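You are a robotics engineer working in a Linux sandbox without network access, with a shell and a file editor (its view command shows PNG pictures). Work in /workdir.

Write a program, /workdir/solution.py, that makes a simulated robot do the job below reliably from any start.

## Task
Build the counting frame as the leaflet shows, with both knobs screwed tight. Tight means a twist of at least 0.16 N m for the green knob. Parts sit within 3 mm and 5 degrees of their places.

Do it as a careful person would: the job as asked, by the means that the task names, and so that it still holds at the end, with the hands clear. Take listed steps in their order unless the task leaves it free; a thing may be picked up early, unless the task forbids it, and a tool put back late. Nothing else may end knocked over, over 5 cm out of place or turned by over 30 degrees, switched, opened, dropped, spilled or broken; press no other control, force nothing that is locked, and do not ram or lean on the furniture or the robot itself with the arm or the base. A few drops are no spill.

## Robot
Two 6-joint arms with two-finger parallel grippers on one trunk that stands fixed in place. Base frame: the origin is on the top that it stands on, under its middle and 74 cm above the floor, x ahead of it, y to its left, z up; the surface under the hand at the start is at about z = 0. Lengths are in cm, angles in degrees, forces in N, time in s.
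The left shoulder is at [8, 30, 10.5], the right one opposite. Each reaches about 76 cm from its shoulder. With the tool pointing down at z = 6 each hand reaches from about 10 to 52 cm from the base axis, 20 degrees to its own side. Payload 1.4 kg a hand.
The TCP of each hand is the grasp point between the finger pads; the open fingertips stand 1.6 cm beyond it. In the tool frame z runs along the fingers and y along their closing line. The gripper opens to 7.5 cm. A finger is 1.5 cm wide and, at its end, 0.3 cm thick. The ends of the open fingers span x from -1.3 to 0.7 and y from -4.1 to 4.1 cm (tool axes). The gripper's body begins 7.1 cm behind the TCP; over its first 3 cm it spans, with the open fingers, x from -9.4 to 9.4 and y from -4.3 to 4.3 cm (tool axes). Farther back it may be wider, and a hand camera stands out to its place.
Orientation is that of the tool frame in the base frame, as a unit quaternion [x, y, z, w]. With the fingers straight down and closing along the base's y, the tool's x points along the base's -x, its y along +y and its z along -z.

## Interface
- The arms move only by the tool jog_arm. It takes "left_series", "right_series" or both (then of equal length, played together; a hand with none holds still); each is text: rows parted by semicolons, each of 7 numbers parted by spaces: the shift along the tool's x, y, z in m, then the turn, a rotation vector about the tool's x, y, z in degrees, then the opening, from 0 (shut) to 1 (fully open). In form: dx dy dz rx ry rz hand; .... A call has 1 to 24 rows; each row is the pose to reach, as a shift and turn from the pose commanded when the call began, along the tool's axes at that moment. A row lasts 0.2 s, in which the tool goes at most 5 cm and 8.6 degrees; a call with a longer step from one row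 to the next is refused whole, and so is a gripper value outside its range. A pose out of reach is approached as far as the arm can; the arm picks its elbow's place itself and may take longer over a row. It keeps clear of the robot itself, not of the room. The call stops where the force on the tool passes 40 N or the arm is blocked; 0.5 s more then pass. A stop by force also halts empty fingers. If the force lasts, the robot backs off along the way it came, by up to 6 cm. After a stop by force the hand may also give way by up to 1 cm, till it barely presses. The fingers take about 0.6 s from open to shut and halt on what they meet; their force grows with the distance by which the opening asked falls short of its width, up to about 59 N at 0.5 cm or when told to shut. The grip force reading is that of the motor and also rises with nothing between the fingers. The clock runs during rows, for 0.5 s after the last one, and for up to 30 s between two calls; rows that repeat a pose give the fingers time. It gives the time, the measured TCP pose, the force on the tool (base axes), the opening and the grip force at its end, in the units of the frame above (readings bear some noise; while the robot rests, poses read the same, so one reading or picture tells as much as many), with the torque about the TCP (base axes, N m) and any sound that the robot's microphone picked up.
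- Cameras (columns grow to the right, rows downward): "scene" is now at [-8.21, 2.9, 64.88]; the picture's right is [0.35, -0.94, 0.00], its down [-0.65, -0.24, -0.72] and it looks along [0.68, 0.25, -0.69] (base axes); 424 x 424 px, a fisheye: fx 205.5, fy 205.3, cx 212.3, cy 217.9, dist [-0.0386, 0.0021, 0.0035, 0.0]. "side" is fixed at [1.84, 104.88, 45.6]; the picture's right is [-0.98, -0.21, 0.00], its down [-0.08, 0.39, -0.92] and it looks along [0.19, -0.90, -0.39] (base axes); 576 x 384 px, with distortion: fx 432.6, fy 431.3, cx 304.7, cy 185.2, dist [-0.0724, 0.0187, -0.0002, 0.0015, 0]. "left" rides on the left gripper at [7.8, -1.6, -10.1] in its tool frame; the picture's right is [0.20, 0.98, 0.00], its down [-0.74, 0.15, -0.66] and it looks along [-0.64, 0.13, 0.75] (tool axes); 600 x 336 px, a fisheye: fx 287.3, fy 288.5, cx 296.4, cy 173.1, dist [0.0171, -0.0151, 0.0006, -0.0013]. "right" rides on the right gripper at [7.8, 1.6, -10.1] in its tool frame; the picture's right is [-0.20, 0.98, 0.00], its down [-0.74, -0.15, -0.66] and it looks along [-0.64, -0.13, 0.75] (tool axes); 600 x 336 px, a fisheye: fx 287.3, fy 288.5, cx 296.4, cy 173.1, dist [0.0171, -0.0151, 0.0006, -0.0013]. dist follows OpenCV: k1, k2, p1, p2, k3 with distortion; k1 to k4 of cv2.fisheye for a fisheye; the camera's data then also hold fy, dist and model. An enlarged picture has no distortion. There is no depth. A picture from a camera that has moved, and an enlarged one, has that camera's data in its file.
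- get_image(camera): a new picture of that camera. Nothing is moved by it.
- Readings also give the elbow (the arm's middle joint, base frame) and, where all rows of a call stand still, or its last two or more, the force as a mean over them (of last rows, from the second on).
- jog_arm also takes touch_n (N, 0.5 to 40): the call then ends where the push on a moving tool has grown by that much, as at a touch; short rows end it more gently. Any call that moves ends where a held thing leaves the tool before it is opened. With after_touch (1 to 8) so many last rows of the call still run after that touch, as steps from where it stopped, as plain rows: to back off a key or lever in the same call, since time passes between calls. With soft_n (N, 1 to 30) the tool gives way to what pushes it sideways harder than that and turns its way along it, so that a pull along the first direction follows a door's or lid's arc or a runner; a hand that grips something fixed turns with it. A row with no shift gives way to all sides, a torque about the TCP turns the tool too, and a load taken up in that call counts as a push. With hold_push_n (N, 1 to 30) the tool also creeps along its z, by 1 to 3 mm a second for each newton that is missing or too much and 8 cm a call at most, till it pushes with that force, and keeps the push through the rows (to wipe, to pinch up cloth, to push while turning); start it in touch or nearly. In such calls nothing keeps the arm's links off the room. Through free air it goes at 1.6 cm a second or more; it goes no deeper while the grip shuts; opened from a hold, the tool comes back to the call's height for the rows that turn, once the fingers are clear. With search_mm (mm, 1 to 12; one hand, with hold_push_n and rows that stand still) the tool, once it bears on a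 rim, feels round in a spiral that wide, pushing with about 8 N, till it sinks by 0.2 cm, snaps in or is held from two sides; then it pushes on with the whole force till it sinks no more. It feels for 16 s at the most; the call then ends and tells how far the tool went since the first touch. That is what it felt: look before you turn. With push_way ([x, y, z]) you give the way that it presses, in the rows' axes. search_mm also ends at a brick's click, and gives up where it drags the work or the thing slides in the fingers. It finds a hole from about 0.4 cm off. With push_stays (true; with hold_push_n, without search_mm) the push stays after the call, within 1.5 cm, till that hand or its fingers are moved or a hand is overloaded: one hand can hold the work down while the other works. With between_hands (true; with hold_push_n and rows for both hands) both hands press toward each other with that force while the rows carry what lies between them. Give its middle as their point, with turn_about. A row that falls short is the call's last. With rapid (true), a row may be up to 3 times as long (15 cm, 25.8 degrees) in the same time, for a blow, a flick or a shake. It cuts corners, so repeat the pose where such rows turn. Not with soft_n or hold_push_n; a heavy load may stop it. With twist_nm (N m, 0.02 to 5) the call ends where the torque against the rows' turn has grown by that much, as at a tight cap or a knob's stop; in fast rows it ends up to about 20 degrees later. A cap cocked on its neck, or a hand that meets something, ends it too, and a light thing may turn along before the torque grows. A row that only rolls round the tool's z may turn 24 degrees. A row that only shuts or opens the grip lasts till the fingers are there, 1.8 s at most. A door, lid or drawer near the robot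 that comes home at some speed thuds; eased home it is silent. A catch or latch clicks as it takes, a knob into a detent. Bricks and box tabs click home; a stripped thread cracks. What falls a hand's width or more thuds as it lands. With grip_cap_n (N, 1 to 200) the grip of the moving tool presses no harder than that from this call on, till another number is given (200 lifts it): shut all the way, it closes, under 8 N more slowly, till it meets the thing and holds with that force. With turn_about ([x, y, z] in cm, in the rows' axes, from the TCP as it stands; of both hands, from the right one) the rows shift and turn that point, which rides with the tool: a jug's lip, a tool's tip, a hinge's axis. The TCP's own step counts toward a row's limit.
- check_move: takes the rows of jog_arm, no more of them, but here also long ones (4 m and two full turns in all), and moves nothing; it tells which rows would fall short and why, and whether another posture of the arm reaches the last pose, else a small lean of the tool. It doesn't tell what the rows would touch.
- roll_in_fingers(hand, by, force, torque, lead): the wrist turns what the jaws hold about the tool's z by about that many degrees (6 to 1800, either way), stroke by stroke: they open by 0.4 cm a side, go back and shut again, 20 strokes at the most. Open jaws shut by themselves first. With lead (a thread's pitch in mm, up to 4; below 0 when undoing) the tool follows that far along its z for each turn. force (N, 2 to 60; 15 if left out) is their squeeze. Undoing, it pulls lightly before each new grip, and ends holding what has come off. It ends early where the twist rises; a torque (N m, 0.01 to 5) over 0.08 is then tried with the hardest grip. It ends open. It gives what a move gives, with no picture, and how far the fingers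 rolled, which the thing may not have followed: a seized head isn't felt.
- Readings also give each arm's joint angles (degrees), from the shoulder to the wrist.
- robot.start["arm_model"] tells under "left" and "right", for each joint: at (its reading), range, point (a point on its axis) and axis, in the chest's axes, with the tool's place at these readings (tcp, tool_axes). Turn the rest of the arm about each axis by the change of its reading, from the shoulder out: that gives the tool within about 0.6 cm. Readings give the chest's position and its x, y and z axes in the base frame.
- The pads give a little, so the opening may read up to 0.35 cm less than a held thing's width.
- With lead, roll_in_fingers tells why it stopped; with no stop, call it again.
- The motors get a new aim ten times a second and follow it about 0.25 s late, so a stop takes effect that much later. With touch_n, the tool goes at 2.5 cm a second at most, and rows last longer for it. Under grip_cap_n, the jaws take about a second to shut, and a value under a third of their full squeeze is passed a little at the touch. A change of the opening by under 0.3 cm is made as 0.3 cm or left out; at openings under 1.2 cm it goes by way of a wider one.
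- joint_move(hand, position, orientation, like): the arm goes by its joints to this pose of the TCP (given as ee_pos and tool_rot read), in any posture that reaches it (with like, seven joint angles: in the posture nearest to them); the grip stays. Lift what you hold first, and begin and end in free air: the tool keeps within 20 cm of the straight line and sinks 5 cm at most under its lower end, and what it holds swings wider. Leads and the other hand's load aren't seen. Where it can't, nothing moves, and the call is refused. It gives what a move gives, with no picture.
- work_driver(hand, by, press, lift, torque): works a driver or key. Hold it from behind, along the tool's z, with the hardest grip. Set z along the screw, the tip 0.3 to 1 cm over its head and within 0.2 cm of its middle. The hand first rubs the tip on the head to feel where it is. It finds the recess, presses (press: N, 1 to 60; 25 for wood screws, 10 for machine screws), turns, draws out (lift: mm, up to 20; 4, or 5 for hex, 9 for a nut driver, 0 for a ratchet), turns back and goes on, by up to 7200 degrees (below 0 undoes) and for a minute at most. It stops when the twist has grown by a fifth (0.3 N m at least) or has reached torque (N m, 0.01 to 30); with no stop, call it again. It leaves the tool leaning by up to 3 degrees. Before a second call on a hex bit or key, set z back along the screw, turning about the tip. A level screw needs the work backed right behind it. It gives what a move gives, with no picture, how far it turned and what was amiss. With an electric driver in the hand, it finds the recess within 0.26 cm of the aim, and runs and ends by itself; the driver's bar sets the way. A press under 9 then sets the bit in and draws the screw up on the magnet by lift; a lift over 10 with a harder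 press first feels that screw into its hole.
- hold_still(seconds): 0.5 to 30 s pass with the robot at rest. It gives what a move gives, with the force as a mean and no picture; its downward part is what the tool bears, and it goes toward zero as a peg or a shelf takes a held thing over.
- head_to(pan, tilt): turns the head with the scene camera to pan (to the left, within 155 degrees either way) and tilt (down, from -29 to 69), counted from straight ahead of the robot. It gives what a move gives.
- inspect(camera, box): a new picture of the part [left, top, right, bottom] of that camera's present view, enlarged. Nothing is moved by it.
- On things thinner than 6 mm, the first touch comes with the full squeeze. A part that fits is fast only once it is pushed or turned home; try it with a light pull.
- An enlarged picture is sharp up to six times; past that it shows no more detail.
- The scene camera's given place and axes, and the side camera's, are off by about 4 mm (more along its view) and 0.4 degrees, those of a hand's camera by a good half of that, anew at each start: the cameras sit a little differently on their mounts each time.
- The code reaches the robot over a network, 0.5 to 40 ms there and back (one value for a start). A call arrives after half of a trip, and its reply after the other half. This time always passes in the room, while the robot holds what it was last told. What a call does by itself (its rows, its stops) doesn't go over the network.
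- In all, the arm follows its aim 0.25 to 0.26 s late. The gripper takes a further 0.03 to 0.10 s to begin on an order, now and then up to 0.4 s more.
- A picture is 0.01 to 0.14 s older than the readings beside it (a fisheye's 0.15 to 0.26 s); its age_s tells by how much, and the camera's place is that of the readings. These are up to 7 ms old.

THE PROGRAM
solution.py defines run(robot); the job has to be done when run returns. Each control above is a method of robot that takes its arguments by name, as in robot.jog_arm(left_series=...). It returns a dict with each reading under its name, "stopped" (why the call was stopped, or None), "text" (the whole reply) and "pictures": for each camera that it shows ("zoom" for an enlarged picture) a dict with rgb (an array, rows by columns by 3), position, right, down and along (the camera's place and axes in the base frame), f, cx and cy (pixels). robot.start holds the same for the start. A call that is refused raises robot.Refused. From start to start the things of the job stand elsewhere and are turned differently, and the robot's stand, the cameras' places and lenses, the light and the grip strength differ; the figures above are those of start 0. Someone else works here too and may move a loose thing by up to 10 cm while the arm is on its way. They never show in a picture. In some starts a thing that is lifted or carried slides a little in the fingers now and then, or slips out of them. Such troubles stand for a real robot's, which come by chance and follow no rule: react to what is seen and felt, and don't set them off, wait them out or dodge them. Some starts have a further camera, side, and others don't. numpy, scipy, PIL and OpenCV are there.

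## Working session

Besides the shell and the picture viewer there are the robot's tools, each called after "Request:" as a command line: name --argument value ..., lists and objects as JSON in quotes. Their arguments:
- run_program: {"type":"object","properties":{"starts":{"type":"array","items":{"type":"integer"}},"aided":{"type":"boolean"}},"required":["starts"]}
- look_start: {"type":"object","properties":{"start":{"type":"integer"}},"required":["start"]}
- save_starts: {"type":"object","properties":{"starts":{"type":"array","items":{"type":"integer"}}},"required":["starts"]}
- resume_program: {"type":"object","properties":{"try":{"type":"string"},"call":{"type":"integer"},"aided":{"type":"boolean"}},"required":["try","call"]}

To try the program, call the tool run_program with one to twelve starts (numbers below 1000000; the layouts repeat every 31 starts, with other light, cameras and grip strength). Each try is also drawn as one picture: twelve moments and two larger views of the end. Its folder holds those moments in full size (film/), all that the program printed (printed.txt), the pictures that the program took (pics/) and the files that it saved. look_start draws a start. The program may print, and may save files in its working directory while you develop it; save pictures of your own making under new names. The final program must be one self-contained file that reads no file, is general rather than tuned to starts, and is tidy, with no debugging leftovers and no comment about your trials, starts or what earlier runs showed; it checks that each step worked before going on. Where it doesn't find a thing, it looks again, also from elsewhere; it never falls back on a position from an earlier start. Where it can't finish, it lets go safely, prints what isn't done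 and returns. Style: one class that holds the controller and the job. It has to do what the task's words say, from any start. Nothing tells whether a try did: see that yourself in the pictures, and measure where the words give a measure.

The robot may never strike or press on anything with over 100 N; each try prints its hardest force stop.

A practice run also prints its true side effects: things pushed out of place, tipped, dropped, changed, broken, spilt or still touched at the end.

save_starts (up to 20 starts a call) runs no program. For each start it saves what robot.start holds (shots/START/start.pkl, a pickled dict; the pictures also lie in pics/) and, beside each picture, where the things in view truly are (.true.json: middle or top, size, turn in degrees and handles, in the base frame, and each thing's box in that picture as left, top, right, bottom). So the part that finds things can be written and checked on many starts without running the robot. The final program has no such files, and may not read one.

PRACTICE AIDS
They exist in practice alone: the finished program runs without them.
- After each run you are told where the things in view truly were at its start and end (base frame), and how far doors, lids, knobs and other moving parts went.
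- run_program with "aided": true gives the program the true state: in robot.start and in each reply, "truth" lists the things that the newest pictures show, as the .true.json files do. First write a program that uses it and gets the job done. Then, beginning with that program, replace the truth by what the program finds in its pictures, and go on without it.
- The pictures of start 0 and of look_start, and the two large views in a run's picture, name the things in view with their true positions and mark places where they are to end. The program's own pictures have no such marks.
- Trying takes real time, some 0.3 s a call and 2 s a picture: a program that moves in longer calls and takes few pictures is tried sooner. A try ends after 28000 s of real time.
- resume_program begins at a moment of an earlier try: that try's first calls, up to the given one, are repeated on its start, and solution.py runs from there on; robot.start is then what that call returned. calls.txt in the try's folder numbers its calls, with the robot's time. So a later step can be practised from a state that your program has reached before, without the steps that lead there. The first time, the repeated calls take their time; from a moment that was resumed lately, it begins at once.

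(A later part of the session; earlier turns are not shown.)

```bash
cd /workdir && cat src/d_vision.py
```

```text
    # ---- Pictures ------------------------------------------------------------------------

    def make_view(self, eye, picture):
        rgb = picture['rgb'].astype(np.float32)
        axes = np.array([picture['right'], picture['down'], picture['along']]).T
        red, green, blue = np.log(cv2.GaussianBlur(rgb, (0, 0), 0.8) + 12).transpose(2, 0, 1)
        greenness, warmth = 2 * green - red - blue, red - blue
        if eye in self.lenses:
            tint = self.lenses[eye]['tint']
        else:
            grey = (np.abs(greenness) < 0.12) & (warmth < 0.08) & (warmth > -0.3) & (green > 3.9)
            tint = float(np.median(greenness[grey])) if grey.sum() > 500 else 0.0
        return dict(eye=eye, rgb=rgb, sharp=cv2.GaussianBlur(rgb, (0, 0), 0.7), soft=cv2.GaussianBlur(rgb, (0, 0), 3.5),
                    given=pose(picture['position'], turn(turn_vector(axes))),
                    focal=np.array([picture['f'], picture.get('fy', picture['f'])]),
                    centre=np.array([picture['cx'], picture['cy']]), size=np.array(rgb.shape[1::-1]),
                    fisheye=picture['dist'] if picture.get('model') == 'fisheye' else None,
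                    tint=tint, greenness=greenness - tint, warmth=warmth, level=green, paints={})

    def picture(self, eye, points=None):
        """A new view from a camera: all of it, or enlarged round some points."""
        if points is None:
            picture = self.robot.get_image(camera=eye)['pictures'][eye]
        else:
            lens = self.lenses[eye]
            pixels = self.project(lens, self.where(eye + ' eye'), np.reshape(points, (-1, 3)))
            pixels = np.clip(pixels, 0, lens['size'])
            half = np.clip(np.ptp(pixels, axis=0).max() / 2 + 10, lens['size'].max() / 12, lens['size'].min() / 2 - 1)
            middle = np.clip((pixels.min(0) + pixels.max(0)) / 2, half, lens['size'] - half)
            box = [int(value) for value in np.concatenate([middle - half, middle + half])]
            picture = self.robot.inspect(camera=eye, box=box)['pictures']['zoom']
        view = self.make_view(eye, picture)
        if eye == 'scene':
            self.head = view['given']
        else:
            arm = self.arms[eye]
            arm['angles'] = self.motor_angles(eye, view['given'] @ inverse(arm['mount']), arm['angles'])
        return view

    def turn_head(self, point):
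        offset = np.asarray(point) - self.head[:3, 3]
        pan, tilt = heading(offset), np.degrees(np.arctan2(-offset[2], np.hypot(*offset[:2])))
        if unit(offset) @ self.head[:3, 2] < np.cos(np.radians(12)):
            self.take_reading(self.robot.head_to(pan=float(pan), tilt=float(min(tilt, 68))))
            self.take_reading(self.robot.hold_still(seconds=0.5))
            self.picture('scene')
            self.loosen('scene eye', [0.02, 0.02, 0.02, 0.03, 0.03, 0.03])

    def head_view(self, points):
        self.turn_head((np.min(points, axis=0) + np.max(points, axis=0)) / 2)
        return self.picture('scene', points)

    @staticmethod
    def project(lens, camera, points):
        local = (points - camera[:3, 3]) @ camera[:3, :3]
        if lens['fisheye'] is None:
            return lens['centre'] + lens['focal'] * local[..., :2] / np.maximum(local[..., 2:], 1e-3)
        radius = np.linalg.norm(local[..., :2], axis=-1, keepdims=True) + 1e-9
        angle = np.arctan2(radius, local[..., 2:])
        bent = angle * np.polyval(np.append(lens['fisheye'][::-1], 1), np.minimum(angle ** 2, 2))
        return lens['centre'] + lens['focal'] * local[..., :2] / radius * bent

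    @staticmethod
    def sample(image, pixels):
        grid = pixels.reshape(-1, pixels.shape[-2], 2).astype(np.float32)
        values = cv2.remap(image, grid, None, cv2.INTER_LINEAR, borderMode=cv2.BORDER_REPLICATE)
        return values.reshape(pixels.shape[:-1] + image.shape[2:])

    @staticmethod
    def paint_map(view, paint):
        """How well each pixel's colour fits a paint, from 0 to 1."""
        if paint not in view['paints']:
            def rise(values, low, high):
                return np.clip((values - low) / (high - low), 0, 1)
            green, warm, level = view['greenness'], view['warmth'], view['level']
            view['paints'][paint] = {
                'wood': lambda: rise(green, 0.0, 0.07) * rise(green, 0.38, 0.24) * rise(warm - np.maximum(green, 0.1), -0.02, 0.09),
                'red': lambda: rise(green, -0.2, -0.4) * rise(warm, 0.15, 0.4),
                'yellow': lambda: rise(green, 0.2, 0.4) * rise(warm, 0.3, 0.6),
                'blue': lambda: rise(warm, -0.3, -0.55),
                'green': lambda: rise(green, 0.2, 0.45) * rise(warm, 0.35, 0.15),
                'dark': lambda: rise(np.abs(green), 0.25, 0.12) * rise(warm, 0.3, 0.15) * rise(level, 5.1, 4.8),
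                'steel': lambda: rise(np.abs(green), 0.25, 0.12) * rise(warm, 0.2, 0.05),
                'hole': lambda: rise(cv2.blur(level, (45, 45)) - level, 0.1, 0.4),
                'white': lambda: rise(np.abs(green), 0.12, 0.06) * rise(warm, 0.2, 0.1) * rise(level, 4.6, 4.85),
            }[paint]().astype(np.float32)
        return view['paints'][paint]

    # ---- Tracking by outlines ------------------------------------------------------------

    def placed_solids(self):
        solids = []
        for name, thing in self.things.items():
            frame, standing = self.where(name), thing['kind'] == 'rod' and thing['parent'] is None
            solids += [(name, frame, part) for part in SHAPES['standing rod' if standing else thing['kind']]]
        return solids

    @staticmethod
    def hidden(eye, points, solids, owners):
        """Which points lie behind one of the solids, other than the one that they belong to."""
        result = np.zeros(len(points), bool)
        rays = points - eye
        lengths = np.linalg.norm(rays, axis=1)
        for index, (_, frame, part) in enumerate(solids):
            if part['flat']:
                continue
            middle = carry(frame, part['middle']) - eye
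            near = np.linalg.norm(np.cross(rays, middle), axis=1) < (np.linalg.norm(part['half']) + 0.2) * lengths
            near = np.flatnonzero(near & ~result & (owners != index))
            planes = part['planes']
            room = 0.06 - planes[:, :3] @ carry(inverse(frame), eye) - planes[:, 3]
            slopes = rays[near] @ frame[:3, :3] @ planes[:, :3].T + 1e-9
            enter = np.where(slopes < 0, room / slopes, 0).max(1)
            leave = np.where(slopes > 0, room / slopes, 9).min(1)
            result[near] = (enter < leave) & (enter < 1)
        return result

    def behind_arms(self, eye, points):
        """Which points lie behind an arm or the body of a hand."""
        balls = np.vstack([np.hstack([limbs, tool[:, :BODY_BALLS]])[0]
                           for limbs, tool in (self.arm_balls(hand, self.true_angles(hand)) for hand in HANDS)])
        centres, radii = balls[:, :3] - eye, balls[:, 3]
        squares, along = np.sum(centres ** 2, axis=1), unit(points - eye) @ centres.T
        between = (along > 0) & (along < np.linalg.norm(points - eye, axis=1)[:, None]) & (squares > (radii + 3) ** 2)
        return np.any(between & (squares - along ** 2 < radii ** 2), axis=1)

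    def outline(self, view, names, spacing=5):
        """Points on the visible outlines of things, with their outward directions and their owners."""
        camera = self.where(view['eye'] + ' eye')
        eye = camera[:3, 3]
        solids = self.placed_solids()
        found = [np.zeros((0, 7))]
        for index, (name, frame, part) in enumerate(solids):
            if name not in names or part['paint'] is None:
                continue
            corners = carry(frame, part['points'])
            rays = unit(corners - eye)
            ahead = unit(rays.mean(0))
            if (rays @ ahead).min() < 0.1 or (rays @ camera[:3, 2]).max() < 0.3:
                continue
            across = unit(np.cross(ahead, [0.31, 0.53, 0.79]))
            flat = rays @ np.array([across, np.cross(ahead, across)]).T / (rays @ ahead)[:, None]
            ring = cv2.convexHull((1000 * flat).astype(np.float32), returnPoints=False)[:, 0]
            after = np.roll(ring, -1)
            run = np.append(0, np.cumsum(np.linalg.norm(rays[after] - rays[ring], axis=1))) * view['focal'][0]
            count = int(np.clip(run[-1] / spacing, 12, 1500))
            at = np.interp((np.arange(count) + 0.5) * run[-1] / count, run, np.arange(len(run)))
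            side = at.astype(int)
            first, second = corners[ring[side]], corners[after[side]]
            weight = (at - side) / np.linalg.norm(second - eye, axis=1)
            weight /= weight + (1 - at + side) / np.linalg.norm(first - eye, axis=1)
            outward = unit(np.cross(first - eye, second - eye))
            outward *= -np.sign(outward @ ahead)[:, None]
            found.append(np.column_stack([first + weight[:, None] * (second - first), outward, np.full(count, index)]))
        found = np.vstack(found)
        pixels = self.project(view, camera, found[:, :3])
        found = found[np.all((pixels > 4) & (pixels < view['size'] - 5), axis=1)
                      & (unit(found[:, :3] - eye) @ camera[:3, 2] > 0.45)]
        owners = found[:, 6].astype(int)
        edge = dict(points=found[:, :3], outward=found[:, 3:6], owners=owners,
                    names=np.array([name for name, _, _ in solids])[owners],
                    paints=np.array([str(part['paint']) for _, _, part in solids])[owners])
        nearer = 0.5 * np.array([part['flat'] for _, _, part in solids])[owners, None] * unit(eye - edge['points'])
        seen = ~self.hidden(eye, edge['points'] + nearer, solids, owners) & ~self.behind_arms(eye, edge['points'])
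        return {key: values[seen] for key, values in edge.items()}

    def linearise(self, view, edge):
        """The outline's pixels, their outward normals, and how the filter's errors would move them."""
        camera, points = self.where(view['eye'] + ' eye'), edge['points']
        pixels = self.project(view, camera, points)
        slopes = np.stack([(self.project(view, camera, points + 1e-4 * axis) - pixels) * 1e4 for axis in np.eye(3)], 2)
        along = unit((slopes @ np.cross(edge['outward'], points - camera[:3, 3])[..., None])[..., 0])
        normals = np.column_stack([-along[:, 1], along[:, 0]])
        normals *= np.sign(np.einsum('ni,nij,nj->n', normals, slopes, edge['outward']))[:, None]
        by_twist = np.concatenate([slopes, np.cross(points[:, None], slopes)], 2)
        flow = np.zeros((len(points), 2, len(self.cov)))
        own = self.sway(view['eye'] + ' eye')
        for name in set(edge['names']):
            flow[edge['names'] == name] = by_twist[edge['names'] == name] @ (self.sway(name) - own)
        return pixels, normals, flow

    def paint_at(self, view, paints, pixels):
        """The fit of each outline point's paint at its row of pixels."""
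        values = np.zeros(pixels.shape[:-1], np.float32)
        for paint in set(paints):
            values[paints == paint] = self.sample(self.paint_map(view, paint), pixels[paints == paint])
        return values

    def search(self, view, names, root):
        """Tries out many likely errors and returns those under which the outlines fit the colours best."""
        edge = self.outline(view, names)
        if len(edge['points']) < 8:
            return np.zeros(len(root))
        chosen = self.random.permutation(len(edge['points']))[:350]
        edge = {key: values[chosen] for key, values in edge.items()}
        pixels, normals, flow = self.linearise(view, edge)
        spreads = flow.reshape(-1, len(root)) @ root
        sizes, modes = np.linalg.eigh(spreads.T @ spreads / len(pixels))
        sizes = np.sqrt(np.abs(sizes[::-1]))
        modes = root @ modes[:, ::-1][:, :min(8, np.sum(sizes > 1.2))]
        count = modes.shape[1]
        if not count:
            return np.zeros(len(root))
        moves = (flow @ modes).astype(np.float32)
        best, spread = np.zeros((1, count)), 1.4 * (sizes[:count] / sizes[0]) ** 0.5
        for scale in (1, 0.5, 0.25, 0.12, 0.06):
            tries = best[self.random.integers(len(best), size=700)]
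            tries = np.vstack([best, tries + self.random.normal(size=tries.shape) * scale * spread])
            shifted = pixels[:, None] + (moves @ tries.T.astype(np.float32)).transpose(0, 2, 1)
            step = max(2.5, 0.25 * scale * sizes[0]) * normals[:, None]
            fit = self.paint_at(view, edge['paints'], shifted - step) - self.paint_at(view, edge['paints'], shifted + step)
            score = 60 * fit.mean(0) - 0.5 * np.sum(tries ** 2, axis=1)
            best, spread = tries[np.argsort(-score)[:12]], 1.4 * (sizes[0] / sizes[:count]) ** 0.5
        return modes @ best[0]

    def find_edges(self, view, edge, pixels, normals, reach, size):
        """Along each normal, the offset of the likeliest edge and how far it can be trusted."""
        offsets = np.arange(-np.ceil(reach.max()) - 1, np.ceil(reach.max()) + 1.1, 0.5)

        def line(shift):
            return pixels[:, None] + (offsets + shift)[..., None] * normals[:, None]

        along = 1.5 * np.column_stack([-normals[:, 1], normals[:, 0]])[:, None]
        sharp, soft = (sum(self.sample(image, line(0.5) + side * along) - self.sample(image, line(-0.5) + side * along)
                           for side in (-1, 0, 1)) / 3 for image in (view['sharp'], view['soft']))
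        change = sharp - soft
        change = 2.5 * change - 1.5 * change.mean(2, keepdims=True)
        strength = 1.35 * np.linalg.norm(change, axis=2) / (self.sample(view['soft'], line(0)).mean((1, 2))[:, None] + 20)
        strength *= np.sum(sharp * (sharp - soft), axis=2) > 0
        # Lacquer mirrors the room at its rim and shows its colour only farther in.
        rim = np.where(np.isin(edge['paints'], LACQUERS), 0.2 * size, 0)[:, None]
        inside = np.max([self.paint_at(view, edge['paints'], line(-depth)) for depth in (2, 2 + rim / 2, 3 + rim)], axis=0)
        paint = (inside * (1 - 0.6 * self.paint_at(view, edge['paints'], line(3))))[:, 1:-1]
        before, peak, after = strength[:, :-2], strength[:, 1:-1], strength[:, 2:]
        trust = (peak >= before) * (peak > after) * peak ** 2 / (peak ** 2 + 0.07 ** 2) * paint
        offsets = offsets[1:-1]
        pick = np.arange(len(pixels)), np.argmax(trust * peak ** 0.3 * np.exp(-(offsets / reach[:, None]) ** 2), axis=1)
        bend = np.minimum(before[pick] - 2 * peak[pick] + after[pick], -1e-6)
        return offsets[pick[1]] + np.clip(0.25 * (before[pick] - after[pick]) / bend, -0.5, 0.5), trust[pick]

    def track(self, view, names=None):
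        """Updates the filter from the outlines in a view. Returns the share of each outline that was found."""
        if names is None:
            names = [name for name in self.things if name in self.slots]
        values, vectors = np.linalg.eigh(self.cov)
        root = (vectors * np.sqrt(np.abs(values)))[:, values > 1e-7]
        total = self.search(view, names, root)
        self.correct(total)
        support, count = {}, root.shape[1]
        for reach in (10, 7, 5, 3.5, 2.5, 2.5):
            edge = self.outline(view, names)
            if len(edge['points']) < 8:
                break
            pixels, normals, flow = self.linearise(view, edge)
            rates = np.einsum('ni,nij->nj', normals, flow)
            eye = self.where(view['eye'] + ' eye')[:3, 3]
            size = view['focal'][0] / np.linalg.norm(edge['points'] - eye, axis=1)       # pixels to the cm
            scale = max(1, np.median(size) / 35)
            reach = np.minimum(np.maximum(4 * np.linalg.norm(rates @ root, axis=1), 3.5 * scale), reach * scale)
            offsets, trust = self.find_edges(view, edge, pixels, normals, reach, size)
            offsets += rates @ total
            # In any one view, each solid may look a little too large or small, and a little shifted.
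            quirks = np.column_stack([np.hypot(0.35, 0.015 * size), normals * np.hypot(0.15, 0.015 * size)[:, None]])
            owned = edge['owners'][:, None] == np.unique(edge['owners'])
            design = np.hstack([rates @ root, (owned[:, :, None] * quirks[:, None]).reshape(len(pixels), -1)])
            misfit = offsets - rates @ total
            for _ in range(3):
                weights = trust / (1 + (misfit / (0.45 * reach)) ** 2) ** 2
                weighted = design.T * (weights / (0.7 ** 2 + (0.03 * size) ** 2))
                information = weighted @ design + np.eye(len(weighted))
                solution = np.linalg.solve(information, weighted @ offsets)
                misfit = offsets - design @ solution
            self.correct(root @ solution[:count] - total)
            total = root @ solution[:count]
            self.cov = root @ np.linalg.inv(information)[:count, :count] @ root.T
            support = {str(name): (float(weights[edge['names'] == name].mean()), int(np.sum(edge['names'] == name)))
                       for name in set(edge['names'])}
        return support

    def explain(self, views, names, scales):
        """Tracks some views under each guess at which of some things has moved, and how far, and keeps the best guess.

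        Returns the thing that has moved, if any, and for each thing its support in all views and its least belief in one.
        """
        before, best = self.snapshot(), (-1,)
        for moved, scale in [(None, 0), *product(names, scales)]:
            self.restore(before)
            if moved and self.things[moved]['parent'] in HANDS:
                self.loosen(moved, scale * SLIDE, self.where(self.things[moved]['parent']) @ pose(SEAT))
            elif moved:
                self.loosen(moved, scale ** 0.5 * NUDGE)
            supports, pooled, least = [self.track(view) for view in views], {}, {}
            for name in names:
                shares, counts = np.minimum([support.get(name, (0, 0)) for support in supports], 60).T
                pooled[name] = shares @ counts / max(counts.sum(), 1), counts.sum()
                least[name] = self.belief(shares, counts).min()
            score = sum(self.belief(*found) for found in pooled.values()) - 0.07 * scale ** 0.5
            if score > best[0]:
                best = (score, moved, pooled, least, self.snapshot())
        self.restore(best[4])
        return best[1:4]

    @staticmethod
    def belief(share, count):
        """The share of an outline that was found, drawn toward a middling one where few points are in view."""
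        return (share * count + 0.4 * 8) / (count + 8)

    def shows(self, view, name):
        """Tracks a view and tells whether a thing is plain to see in it."""
        share, count = self.track(view).get(name, (0, 0))
        return count >= 6 and share > 0.3

    def watch(self, hand, *names):
        """Makes sure of some things with a hand's camera, and with the head's too where that leaves a doubt.

        A rod always does, as one view tells little of how it leans.
        """
        if 'base' in names:
            self.loosen('base', CREEP)
        view, before = self.picture(hand), self.snapshot()
        moved, support, _ = self.explain([view], names, [1])
        doubtful = [name for name in names
                    if name == moved or support[name][0] < 0.3 or support[name][1] < 20 or self.things[name]['kind'] == 'rod']
        if doubtful:
            self.restore(before)
            views = [self.head_view(np.vstack([self.corners(name) for name in doubtful])), view]
            before = self.snapshot()
            support = self.explain(views, names, [1, 3])[1]
            for name in names:
                if self.belief(*support[name]) < 0.23 and self.things[name]['parent'] not in HANDS:
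                    self.restore(before)
                    raise RuntimeError(f'the {name} is not where it was')

    def look(self, hand):
        self.track(self.picture(hand))

    def peer(self, hand, points):
        """Looks closely, with a hand's camera and the head's, at the part in that hand and round some points."""
        name, points = self.arms[hand]['held'], (points[:, None] + [[3, 3, 3], [-3, -3, -3]]).reshape(-1, 3)
        views = [self.picture(hand), self.picture(hand, points), self.head_view(points)]
        before = self.snapshot()
        if self.explain(views, [name], [])[2][name] < 0.22:
            self.restore(before)
            if self.explain(views, [name], [1, 3])[2][name] < 0.12:
                self.restore(before)
                raise RuntimeError(f'the {name} is not seen in the {hand} hand')

    def corners(self, name):
        return carry(self.where(name), np.vstack([part['points'] for part in SHAPES[self.things[name]['kind']]]))
```

```bash
cd /workdir && cat src/h_job.py src/g_survey.py
```

```text
    # ---- The steps -----------------------------------------------------------------------

    def on_base(self, x, z):
        return self.where('base') @ pose([x, 0, z])

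    def seat(self, hand, x, z):
        """Lets go of the held part, which is now on the base. Returns its name."""
        name = self.arms[hand]['held']
        self.release(hand)
        self.put_on_base(name, self.things[name]['kind'], x, z)
        self.loosen('base', CREEP)
        return name

    def leave(self, hand, name):
        """Backs off from a part and makes sure that it is in its place."""
        self.back_off(hand)
        if not self.shows(self.picture(hand), name) and not self.shows(self.head_view(self.corners('base')), name):
            raise RuntimeError(f'the {name} is not seen in its place')

    def share_rods(self, holes):
        """The least cost of taking the loose rods to some holes, and the rod that then goes to the first."""
        takes = {rod: self.options('rod', self.where(rod), rod)[1] for rod in self.loose('rod')}
        puts = [self.options('rod', self.on_base(x, HOLE_FLOOR))[1] for x in holes]
        return min((np.mean([min(self.cheapest('rod', takes[rod] + put)[1], 99) for rod, put in zip(order, puts)]), order[0])
                   for order in permutations(takes))

    def empty_holes(self):
        return [x for kind, x, _ in self.vacant() if kind == 'rod']

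    def fit_rod(self, _, x, z):
        rods = self.loose('rod')
        if rods and not self.carrying():
            rods = [self.share_rods(self.empty_holes())[1]]
        hand = self.fetch(rods, self.options('rod', self.on_base(x, z))[1])
        self.slide_in(hand, lambda: self.on_base(x, PLATE_TOP), PLATE_TOP - z, [[0, 0, 0]])
        self.leave(hand, self.seat(hand, x, z))

    def thread_bead(self, colour, x, z):
        rod = self.fitted('rod', x=x)[0]

        def on_top():
            return pose(carry(self.where(rod), [0, 0, ROD_LENGTH + BEAD_HEIGHT / 2]))

        hand = self.fetch(self.loose(colour), self.options(colour, pose(-THREADED * UP) @ on_top())[1])
        self.slide_in(hand, on_top, THREADED, [[0, 0, -BEAD_HEIGHT / 2]])
        self.loosen(rod, HANDLING['rod']['play'])
        self.leave(hand, self.seat(hand, x, z))

    def fit_rail(self, _, x, z):
        hand = self.fetch(self.loose('rail'), self.options('rail', self.on_base(x, z))[1])
        self.slide_in(hand, lambda: self.on_base(x, STUD_TOP), STUD_TOP - z, [[-POST_X, 0, 0], [POST_X, 0, 0]])
        self.leave(hand, self.seat(hand, x, z))

    def swing(self, hand, point, grip, azimuths, **options):
        """Turns the hand about the vertical through a point."""
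        self.follow(hand, self.solve(hand, upright(point, azimuths) @ grip)[0], **options)

    def start_knob(self, _, x, z):
        hand = self.fetch(self.loose('knob'), self.arc_costs(self.on_base(x, KNOB_SEATED)[:3, 3]))
        name = self.arms[hand]['held']
        grip = inverse(self.things[name]['pose'])
        grip = upright([0, 0, 0], 90 - heading(grip[:3, 1])) @ grip
        azimuths = self.arc(hand, self.on_base(x, z)[:3, 3], grip)

        def touching():
            return self.on_base(x, STUD_TOP + KNOB_HEIGHT / 2)

        def screw_on(angle, lever):
            self.nod(hand, angle + 0.4 / lever)
            point = touching()[:3, 3]
            self.swing(hand, point - 0.5 * UP, grip, azimuths[3:], push=3)
            self.watch(hand, name, 'base')
            if self.where(name)[2, 3] < point[2] - 0.28:
                return True
            self.swing(hand, point + 0.5 * UP, grip, np.append(azimuths[-1], azimuths[::-1]))      # and farther back
            return False

        plan = upright(touching()[:3, 3], azimuths[2]) @ grip if len(azimuths) > 8 else None
        self.enter(hand, touching, plan, [[0, 0, -KNOB_HEIGHT / 2]], screw_on)
        point = self.where(name)[:3, 3]
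        self.swing(hand, point, grip, azimuths[-1:])
        self.seat(hand, x, point[2])
        self.turned[x] = azimuths[2] - azimuths[-1]
        self.swing(hand, point, grip, azimuths[:len(azimuths) // 2:-1])
        self.leave(hand, name)

    def wind(self, hand, x, grip, azimuths, idle):
        """Turns the gripped knob through one stroke, or till it is tight. Returns the azimuth at which it has ended.

        The hand bears down, so that the table holds the base. Near the seat it goes in steps and reads the twist
        after each, against the readings in idle, to which it adds.
        """
        name = self.fitted('knob', x=x)[0]
        point, azimuth = self.where(name)[:3, 3], azimuths[0]
        while x not in self.tight and azimuth > azimuths[-1] + 5:
            free = THREAD_ANGLE - 70 - self.turned[x]
            angle = min(azimuth - azimuths[-1], 9 if idle[-1] > np.median(idle) + 0.08 else max(free, 18))
            part = azimuth - np.linspace(0, angle, int(angle / 6.5) + 2)[1:]
            try:
                self.swing(hand, point, grip, part, **(dict(push=6, twist_nm=0.4) if angle > 25 else dict(push=10)))
            except RuntimeError:
                self.turned[x] = max(self.turned[x], THREAD_ANGLE - 70)     # it may have met its seat
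                raise
            azimuth, self.turned[x] = part[-1], self.turned[x] + angle
            idle.append(self.reading[hand + '_torque'][2])
            if idle[-1] > np.median(idle) + TIGHT and idle[-2] > np.median(idle) + TIGHT / 2:
                self.tight.add(x)
        self.swing(hand, point, grip, [azimuth])
        self.set_opening(hand, HANDLING['knob']['opening'])
        sunk = THREAD_PITCH * (azimuths[0] - azimuth) / 360
        self.things[name]['pose'] = pose([x, 0, max(self.things[name]['pose'][2, 3] - sunk, KNOB_SEATED)])
        self.loosen(name, [0, 0, 0.02, 0, 0, 0])
        return azimuth

    def tighten(self, x):
        name = self.fitted('knob', x=x)[0]

        def centre():
            return self.where(name)[:3, 3]

        def swing_to(goal):
            self.swing(hand, centre(), grip, np.linspace(azimuth, goal, int(abs(goal - azimuth) / 7.5) + 2)[1:], ease=True)
            self.watch(hand, 'base')

        (side, choice), cost = self.cheapest('knob', 5 * self.arc_costs(centre(), name))
        if not np.isfinite(cost):
            raise RuntimeError(f'no hand can turn the {name}')
        hand, grip = HANDS[side], HANDLING['knob']['grips'][choice]
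        azimuths = self.arc(hand, centre(), grip, name)
        azimuth, idle = np.median(azimuths), [0.12] * 3
        self.approach(hand, name, upright(centre(), azimuth) @ grip)
        while x not in self.tight and self.turned[x] < 1.6 * THREAD_ANGLE:
            azimuths = self.arc(hand, centre(), grip, name)
            if len(azimuths) < 7:
                raise RuntimeError(f'the {hand} hand has no room to turn the {name}')
            swing_to(azimuths[0])
            self.true_up(hand, upright(centre(), azimuths[0]) @ grip, 0.3)
            self.shut(hand, name)
            azimuth = self.wind(hand, x, grip, azimuths, idle)
            self.setbacks = 0
        swing_to(np.median(azimuths))
        self.back_off(hand)
        if x not in self.tight:
            raise RuntimeError(f'the {name} does not get tight')

    # ---- The job -------------------------------------------------------------------------

    def steps_left(self):
        """What is still to be done, in order: a description, a method and its arguments for each step."""
        methods = dict(rod=self.fit_rod, rail=self.fit_rail, knob=self.start_knob)
        return ([(f'a {kind} bead' if kind in COLOURS else f'a {kind}', methods.get(kind, self.thread_bead), kind, x, z)
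                 for kind, x, z in self.vacant()]
                + [('tightening a knob', self.tighten, x) for x in self.turned if x not in self.tight])

    def toil(self):
        """The cost of the hardest fitting still to come, with the base where it stands."""
        def costs():
            for x in (-POST_X, POST_X):
                yield self.cheapest('knob', self.arc_costs(self.on_base(x, KNOB_SEATED)[:3, 3]))[1]
            yield self.cheapest('rail', self.options('rail', self.on_base(0, POST_TOP))[1])[1]
            for colour, count, x in ROWS:
                if len(self.fitted(colour)) < count:
                    yield self.cheapest(colour, self.options(colour, self.on_base(x, HOLE_FLOOR + ROD_LENGTH - 0.4))[1])[1]
            if self.empty_holes() and self.loose('rod'):
                yield self.share_rods(self.empty_holes())[0]

        worst = 0
        for cost in costs():
            worst = max(worst, cost)
            if worst > 20:
                break
        return worst

    def shift_base(self):
        """Slides the base by one of its posts to a nearby place at which the arms can do the work, if they cannot here."""
        here, start = self.toil(), self.where('base')
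        if here < 4:
            return
        moves = lattice(range(-12, 13, 2), range(-12, 13, 2), range(-45, 46, 15))
        parts, grips = np.linspace(0, 1, 9)[:, None], HANDLING['base']['grips']
        best, tried = (here, None), 0
        for dx, dy, yaw in moves[np.argsort(np.linalg.norm(moves * [1, 1, 0.2], axis=1))]:
            frames = pose(start[:3, 3] + parts * [dx, dy, 0], turn(parts * yaw * UP) @ start[:3, :3])
            gaps = self.room('base', frames)
            if gaps[-1] < 1.5 or gaps.min() < min(gaps[0], 1.2) - 0.2:
                continue
            self.things['base']['pose'] = frames[-1]
            toil = self.toil()
            self.things['base']['pose'] = start
            if toil < best[0]:
                rows = np.concatenate([frames[::2] @ grips[:, None], start @ grips[:, None] @ pose([0, 0, -4.5])], 1)
                costs = np.array([self.rate(hand, rows, HANDLING['base']['opening'], ('base',)) for hand in HANDS])
                if np.isfinite(costs.min()):
                    best = (toil, (frames, *np.unravel_index(costs.argmin(), costs.shape)))
            tried += 1
            if best[0] < 2.3 + tried / 100 or tried > 200:
                break
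        if best[1] is None:
            return
        frames, side, choice = best[1]
        hand = HANDS[side]
        self.approach(hand, 'base', start @ grips[choice])
        self.shut(hand, 'base')
        tools = frames @ inverse(start) @ self.where(hand)
        self.follow(hand, self.subdivide(hand, list(self.solve(hand, tools, self.true_angles(hand))[0]), 0.8))
        self.put('base', 'base', frames[-1] @ inverse(start) @ self.where('base'), [0.5, 0.5, 0, 0, 0, 3])
        self.set_opening(hand, HANDLING['base']['opening'])
        self.back_off(hand)
        self.survey()

    def rise(self, hand):
        """Lifts a hand straight up from among the things, leaning it outward as far as the wrist needs."""
        frame = self.where(hand)
        outward = np.cross(unit((frame[:3, 3] - self.arms[hand]['points'][0]) * [1, 1, 0]), UP)
        for height, tilt in ((18, 10), (24, 24)):
            self.glide(hand, pose([*frame[:2, 3], height], turn(tilt * outward) @ frame[:3, :3]), 1.5)

    def withdraw(self, hand):
        """Gets a hand clear of what it was working on. It keeps a part that it carries, unless that is on the base."""
        arm = self.arms[hand]
        if np.abs(self.true_angles(hand) - PARKED).max() < 10:
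            return
        if arm['engaged']:
            self.release(hand)
        if not arm['held'] and arm['opening'] < 1:
            self.set_opening(hand, min(self.width(hand) + 2, FULL_OPENING))
        for goal in (pose(LIFT * UP) @ self.where(hand), self.where(hand) @ pose([0, 0, -3]))[::1 if arm['held'] else -1]:
            if self.solve(hand, goal, self.true_angles(hand))[1][0] > -2:
                self.glide(hand, goal)
                return

    def take_stock(self):
        """Draws the hands back and looks at everything anew. After a second setback, a held part is put back first."""
        for hand, arm in self.arms.items():
            self.withdraw(hand)
            if self.setbacks > 1 and arm['held'] and self.load(hand)[0] != 'rod':
                self.put_back(hand)
        self.survey()
        for hand, arm in self.arms.items():
            if arm['held']:
                self.watch(hand, arm['held'])
        if not self.fitted('rail') and not self.carrying():
            self.shift_base()

    def attempt(self, action, *arguments):
        """Does something and tells whether it has worked."""
        try:
            action(*arguments)
            return True
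        except (RuntimeError, np.linalg.LinAlgError, self.robot.Refused) as trouble:
            print(f'Setback: {trouble}.')
            return False

    def work(self):
        """Takes the steps in turn. It takes stock at first, after each setback and at the end."""
        surveyed = False
        for _ in range(60):
            if self.setbacks > 5:
                return
            if not surveyed:
                worked = surveyed = self.attempt(self.take_stock)
                if worked and not self.steps_left():
                    return
            else:
                worked = self.attempt(*self.steps_left()[0][1:])
                surveyed = worked and bool(self.steps_left())
                if worked:
                    self.setbacks = 0
            self.setbacks += not worked

    def build(self):
        for hand in HANDS:
            self.track(self.picture(hand), [hand + ' finger+', hand + ' finger-'])
            self.attempt(self.rise, hand)
        self.work()
        self.finish()

    def finish(self):
        """Lets go of what is still held, takes the hands away and tells how the job stands."""
        for hand, arm in self.arms.items():
            self.attempt(self.withdraw, hand)
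            if arm['held']:
                self.attempt(self.put_back, hand)
            self.attempt(self.park, hand)
        left = [description for description, *_ in self.steps_left()]
        print('Not done: ' + ', '.join(left) + '.' if left else 'The counting frame is built.')
    # ---- Finding the things --------------------------------------------------------------

    def chart(self, views):
        """Pieces views from one place together into a plan of the table's plane, with a map for each paint."""
        camera = self.where(views[0]['eye'] + ' eye')
        xs, ys = np.meshgrid(np.arange(-12, 80, CHART_STEP), np.arange(-78, 86, CHART_STEP))
        points = np.dstack([xs, ys, np.zeros_like(xs)])
        ahead = unit(points - camera[:3, 3]) @ camera[:3, 2] > 0.45
        paints = {pattern['paint']: np.zeros(xs.shape, np.float32) for pattern in PATTERNS.values()}
        for view in sorted(views, key=lambda view: view['focal'][0]):
            pixels = self.project(view, camera, points)
            seen = ahead & np.all((pixels > 1) & (pixels < view['size'] - 2), axis=2)
            for paint, image in paints.items():
                image[seen] = self.sample(self.paint_map(view, paint), pixels)[seen]
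        return dict(views=views, eye=camera[:3, 3], corner=points[0, 0, :2], paints=paints,
                    screened=np.zeros(xs.shape, np.float32))

    @staticmethod
    def on_chart(chart, points):
        """The pixels of a chart at which points appear."""
        eye = chart['eye']
        scale = eye[2] / np.maximum(eye[2] - points[:, 2:], 1)
        return (eye[:2] + scale * (points[:, :2] - eye[:2]) - chart['corner']) / CHART_STEP

    def blank_out(self, chart, name):
        """Marks what a thing covers on a chart as neither here nor there.

        Things may reach up in front of the leaflet, so it only rules out the places that it screens.
        """
        for part in SHAPES[self.things[name]['kind']]:
            grown = part['middle'] + (part['points'] - part['middle']) * (1 + 0.3 / part['half'])
            hull = cv2.convexHull(self.on_chart(chart, carry(self.where(name), grown)).round().astype(np.int32))
            covered = cv2.fillConvexPoly(np.zeros(chart['paints']['wood'].shape, np.uint8), hull, 1) > 0
            if name == 'leaflet':
                chart['screened'][covered] = 1
            else:
                for image in chart['paints'].values():
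                    image[covered] = np.minimum(image[covered], 0.2)

    def match(self, chart, pattern):
        """The pose on the table at which a pattern fits a chart best, and how well it fits, up to 1."""
        corner, step, size = np.array([-4.0, -60.0, 0]), 0.4, (160, 325)

        def total(image, points, weights):
            origins = self.on_chart(chart, points)
            scales = self.on_chart(chart, points + [step, 0, 0])[:, 0] - origins[:, 0]
            return sum(weight * cv2.warpAffine(image, np.array([[k, 0, u], [0, k, v]]), size,
                                               flags=cv2.INTER_LINEAR | cv2.WARP_INVERSE_MAP)
                       for weight, k, (u, v) in zip(np.float32(weights), scales, origins))

        best, screened = (-1.0, None), total(chart['screened'], corner[None] + UP, [1])
        for yaw in pattern['yaws']:
            points = carry(upright(corner, yaw), pattern['points'])
            score = total(chart['paints'][pattern['paint']], points, pattern['weights']) - screened
            _, _, _, cell = cv2.minMaxLoc(cv2.GaussianBlur(score, (0, 0), 0.7))
            if score[cell[::-1]] > best[0]:
                best = (float(score[cell[::-1]]), upright(corner + step * np.append(cell, 0), yaw) @ pattern['rest'])
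        return best

    def wanting(self):
        """The kinds of which some have not been found."""
        return [kind for kind, count in STOCK.items() if len(self.named(kind)) < count or kind in self.adrift]

    def find_one(self, chart, kind):
        """Enters a thing of a kind in the filter, if a chart shows one. Returns the names entered."""
        pattern, name, before = PATTERNS[kind], self.spare_name(kind), self.snapshot()
        fit, frame = self.match(chart, pattern)
        if fit < pattern['least']:
            return []
        self.put(name, kind, frame, pattern['spread'])
        view = max(chart['views'], key=lambda view: (len(self.outline(view, [name])['points']), view['focal'][0]))
        support, frame = self.track(view, [name]).get(name, (0, 0)), self.where(name)
        self.restore(before)
        if self.belief(*support) < 0.25:
            return []
        self.put(name, kind, frame, pattern['spread'])
        return [name]

    def find_base(self, chart):
        """Tries the base where it last stood and where a chart shows its like. Returns the names entered."""
        matches = [self.match(chart, PATTERNS[kind]) for kind in ['base'] + ['frame'] * len(self.fitted('rail'))]
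        frames = [frame for fit, frame in matches if fit > PATTERNS['base']['least']]
        if 'base' in self.things:
            last = self.where('base')
            frames = [last] + [frame @ upright([0, 0, 0], 180 * (frame[:3, 0] @ last[:3, 0] < 0)) for frame in frames]
        before, best, seen = self.snapshot(), (0.35, None), []
        for frame in frames:
            if any(np.abs(frame - other).max() < 1.5 for other in seen):
                continue
            self.put('base', 'base', frame, PATTERNS['base']['spread'])
            view = self.picture('scene', self.corners('base'))
            support = self.track(view)
            seen.append(self.where('base'))
            if self.belief(*support.get('base', (0, 0))) > best[0]:
                best = (self.belief(*support['base']), (view, support, self.snapshot()))
            self.restore(before)
        if best[1] is None:
            return []
        view, support, after = best[1]
        self.restore(after)
        self.adrift.discard('base')
        self.read_base(view, support)
        return ['base'] + self.fitted()

    def find_things(self, views):
        """Enters in the filter those of the wanting things that some views from one place show."""
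        chart = self.chart(views)
        for name, thing in self.things.items():
            if thing['kind'] in STOCK and not {name, thing['parent']} & self.adrift:
                self.blank_out(chart, name)
        for kind in STOCK:
            while kind in self.wanting():
                found = self.find_base(chart) if kind == 'base' else self.find_one(chart, kind)
                if not found:
                    break
                for name in found:
                    self.blank_out(chart, name)
        for view in views:
            self.track(view)

    def vantage(self, hand, points):
        """A posture, high over the table, from which a hand's camera looks well down on most of some points."""
        def worth(camera):
            pixels = self.project(self.lenses[hand], camera, points) / self.lenses[hand]['size']
            seen = np.all((pixels > 0.08) & (pixels < [0.92, 0.6]), axis=1)
            return np.mean(seen * (1 + unit(camera[:3, 3] - points)[:, 2]))

        postures = self.random.uniform(*LOOKOUTS, (1000, 6))
        tools = self.tool_pose(hand, postures)
        usable = (tools[:, 2, 3] > 24) & (self.clearance(hand, postures) > 3)
        return postures[np.argmax(usable * [worth(camera) for camera in tools @ self.things[hand + ' eye']['pose']])]

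    def gauge(self, hand):
        """Learns an arm's errors from views of the base, which cannot be taken for anything else."""
        slot = self.slots[hand, 'bias']
        for _ in range(3):
            if self.cov[slot, slot].max() < 1.5 ** 2:
                break
            self.travel(hand, self.vantage(hand, carry(self.where('base'), lattice(LENGTHWISE, [-4, 4], [0, 4, 16]))))
            view, before = self.picture(hand), self.snapshot()
            if self.belief(*self.track(view).get('base', (0, 0))) < 0.45:
                self.restore(before)
        self.park(hand)

    def survey(self):
        """With the arms out of the way, finds anew all that stands on the table; with a part in hand, just the base.

        What the head does not find is looked for with the hands' cameras.
        """
        for hand in HANDS:
            self.park(hand)
        for name in self.named(*HANDLING):
            if name != 'base' and self.things[name]['parent'] is None and not self.carrying():
                del self.things[name]
        self.adrift = {'base'} & set(self.things)
        self.turn_head([35, 5, 0])
        tiles = [lattice([x - 15, x + 15], [y - 21, y + 21], [0]) for x in (17, 43) for y in (-35, 5, 45)]
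        self.find_things([self.picture('scene')] + [self.picture('scene', tile) for tile in tiles])
        self.place_stands()
        free = [hand for hand in HANDS if not self.arms[hand]['held']]
        for hand in free if 'base' not in self.wanting() else ():
            self.gauge(hand)
        for y, hand in product((0, 25, 45), free):
            if set(self.wanting()) <= {'leaflet'}:
                break
            side = np.sign(self.arms[hand]['points'][0, 1])
            self.travel(hand, self.vantage(hand, lattice(range(15, 50, 8), side * y + np.arange(-20, 21, 8), [0, 12])))
            self.look(hand)
            self.find_things([self.picture(hand)])
            self.place_stands()
            self.park(hand)
        if 'base' in self.wanting():
            raise RuntimeError('the base was not found')

    def place_stands(self):
        """Puts the rods' holder and the beads' tray under their parts, unless they stand there already."""
        for stand, kinds in (('holder', ['rod']), ('tray', COLOURS)):
            points = np.array([self.where(name)[:3, 3] for name in self.named(*kinds) if not self.things[name]['parent']])
            if stand not in self.things and len(points) > 0.8 * sum(STOCK[kind] for kind in kinds):
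                middle, sides, yaw = cv2.minAreaRect(points[:, :2].astype(np.float32))
                self.things[stand] = dict(kind=stand, parent=None, pose=upright([*middle, 0], yaw + 90 * (sides[0] < sides[1])))

    def read_base(self, view, support):
        """Finds out from a tracked view which parts are on the base, and which way round it stands."""
        for name in self.fitted():
            if self.belief(*support.get(name, (0, 0))) < 0.18:
                del self.things[name]
        if not self.fitted():
            self.read_digits(view)
        for kind, x, z in self.vacant():
            if kind not in self.wanting():
                break
            name = self.spare_name(kind)
            self.put_on_base(name, kind, x, z)
            if not self.shows(view, name):
                del self.things[name]
                break
        for kind, x, _ in self.vacant():
            if kind == 'knob':
                self.turned[x] = 0
                self.tight.discard(x)

    def read_digits(self, view):
        """Turns the base's frame so that the digits are on its -y side."""
        camera, solids, inks = self.where('scene eye'), self.placed_solids(), []
        for side in (-1, 1):
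            patches = [lattice(x + np.linspace(-0.6, 0.6, 9), side * np.linspace(2.1, 3.3, 9), [PLATE_TOP + 0.1]) for _, _, x in ROWS]
            points = carry(self.where('base'), np.vstack(patches))
            points = points[~self.hidden(camera[:3, 3], points + 0.2 * UP, solids, -1)]
            levels = self.sample(view['level'], self.project(view, camera, points)[None])
            inks.append(np.percentile(levels, 75) - np.percentile(levels, 8))
        if inks[1] > inks[0]:
            half_turn = upright([0, 0, 0], 180)
            self.things['base']['pose'] = self.things['base']['pose'] @ half_turn
            signs = np.ones(len(self.cov))
            signs[self.slots['base']] = [-1, -1, 1, -1, -1, 1]
            self.cov = self.cov * np.outer(signs, signs)
```

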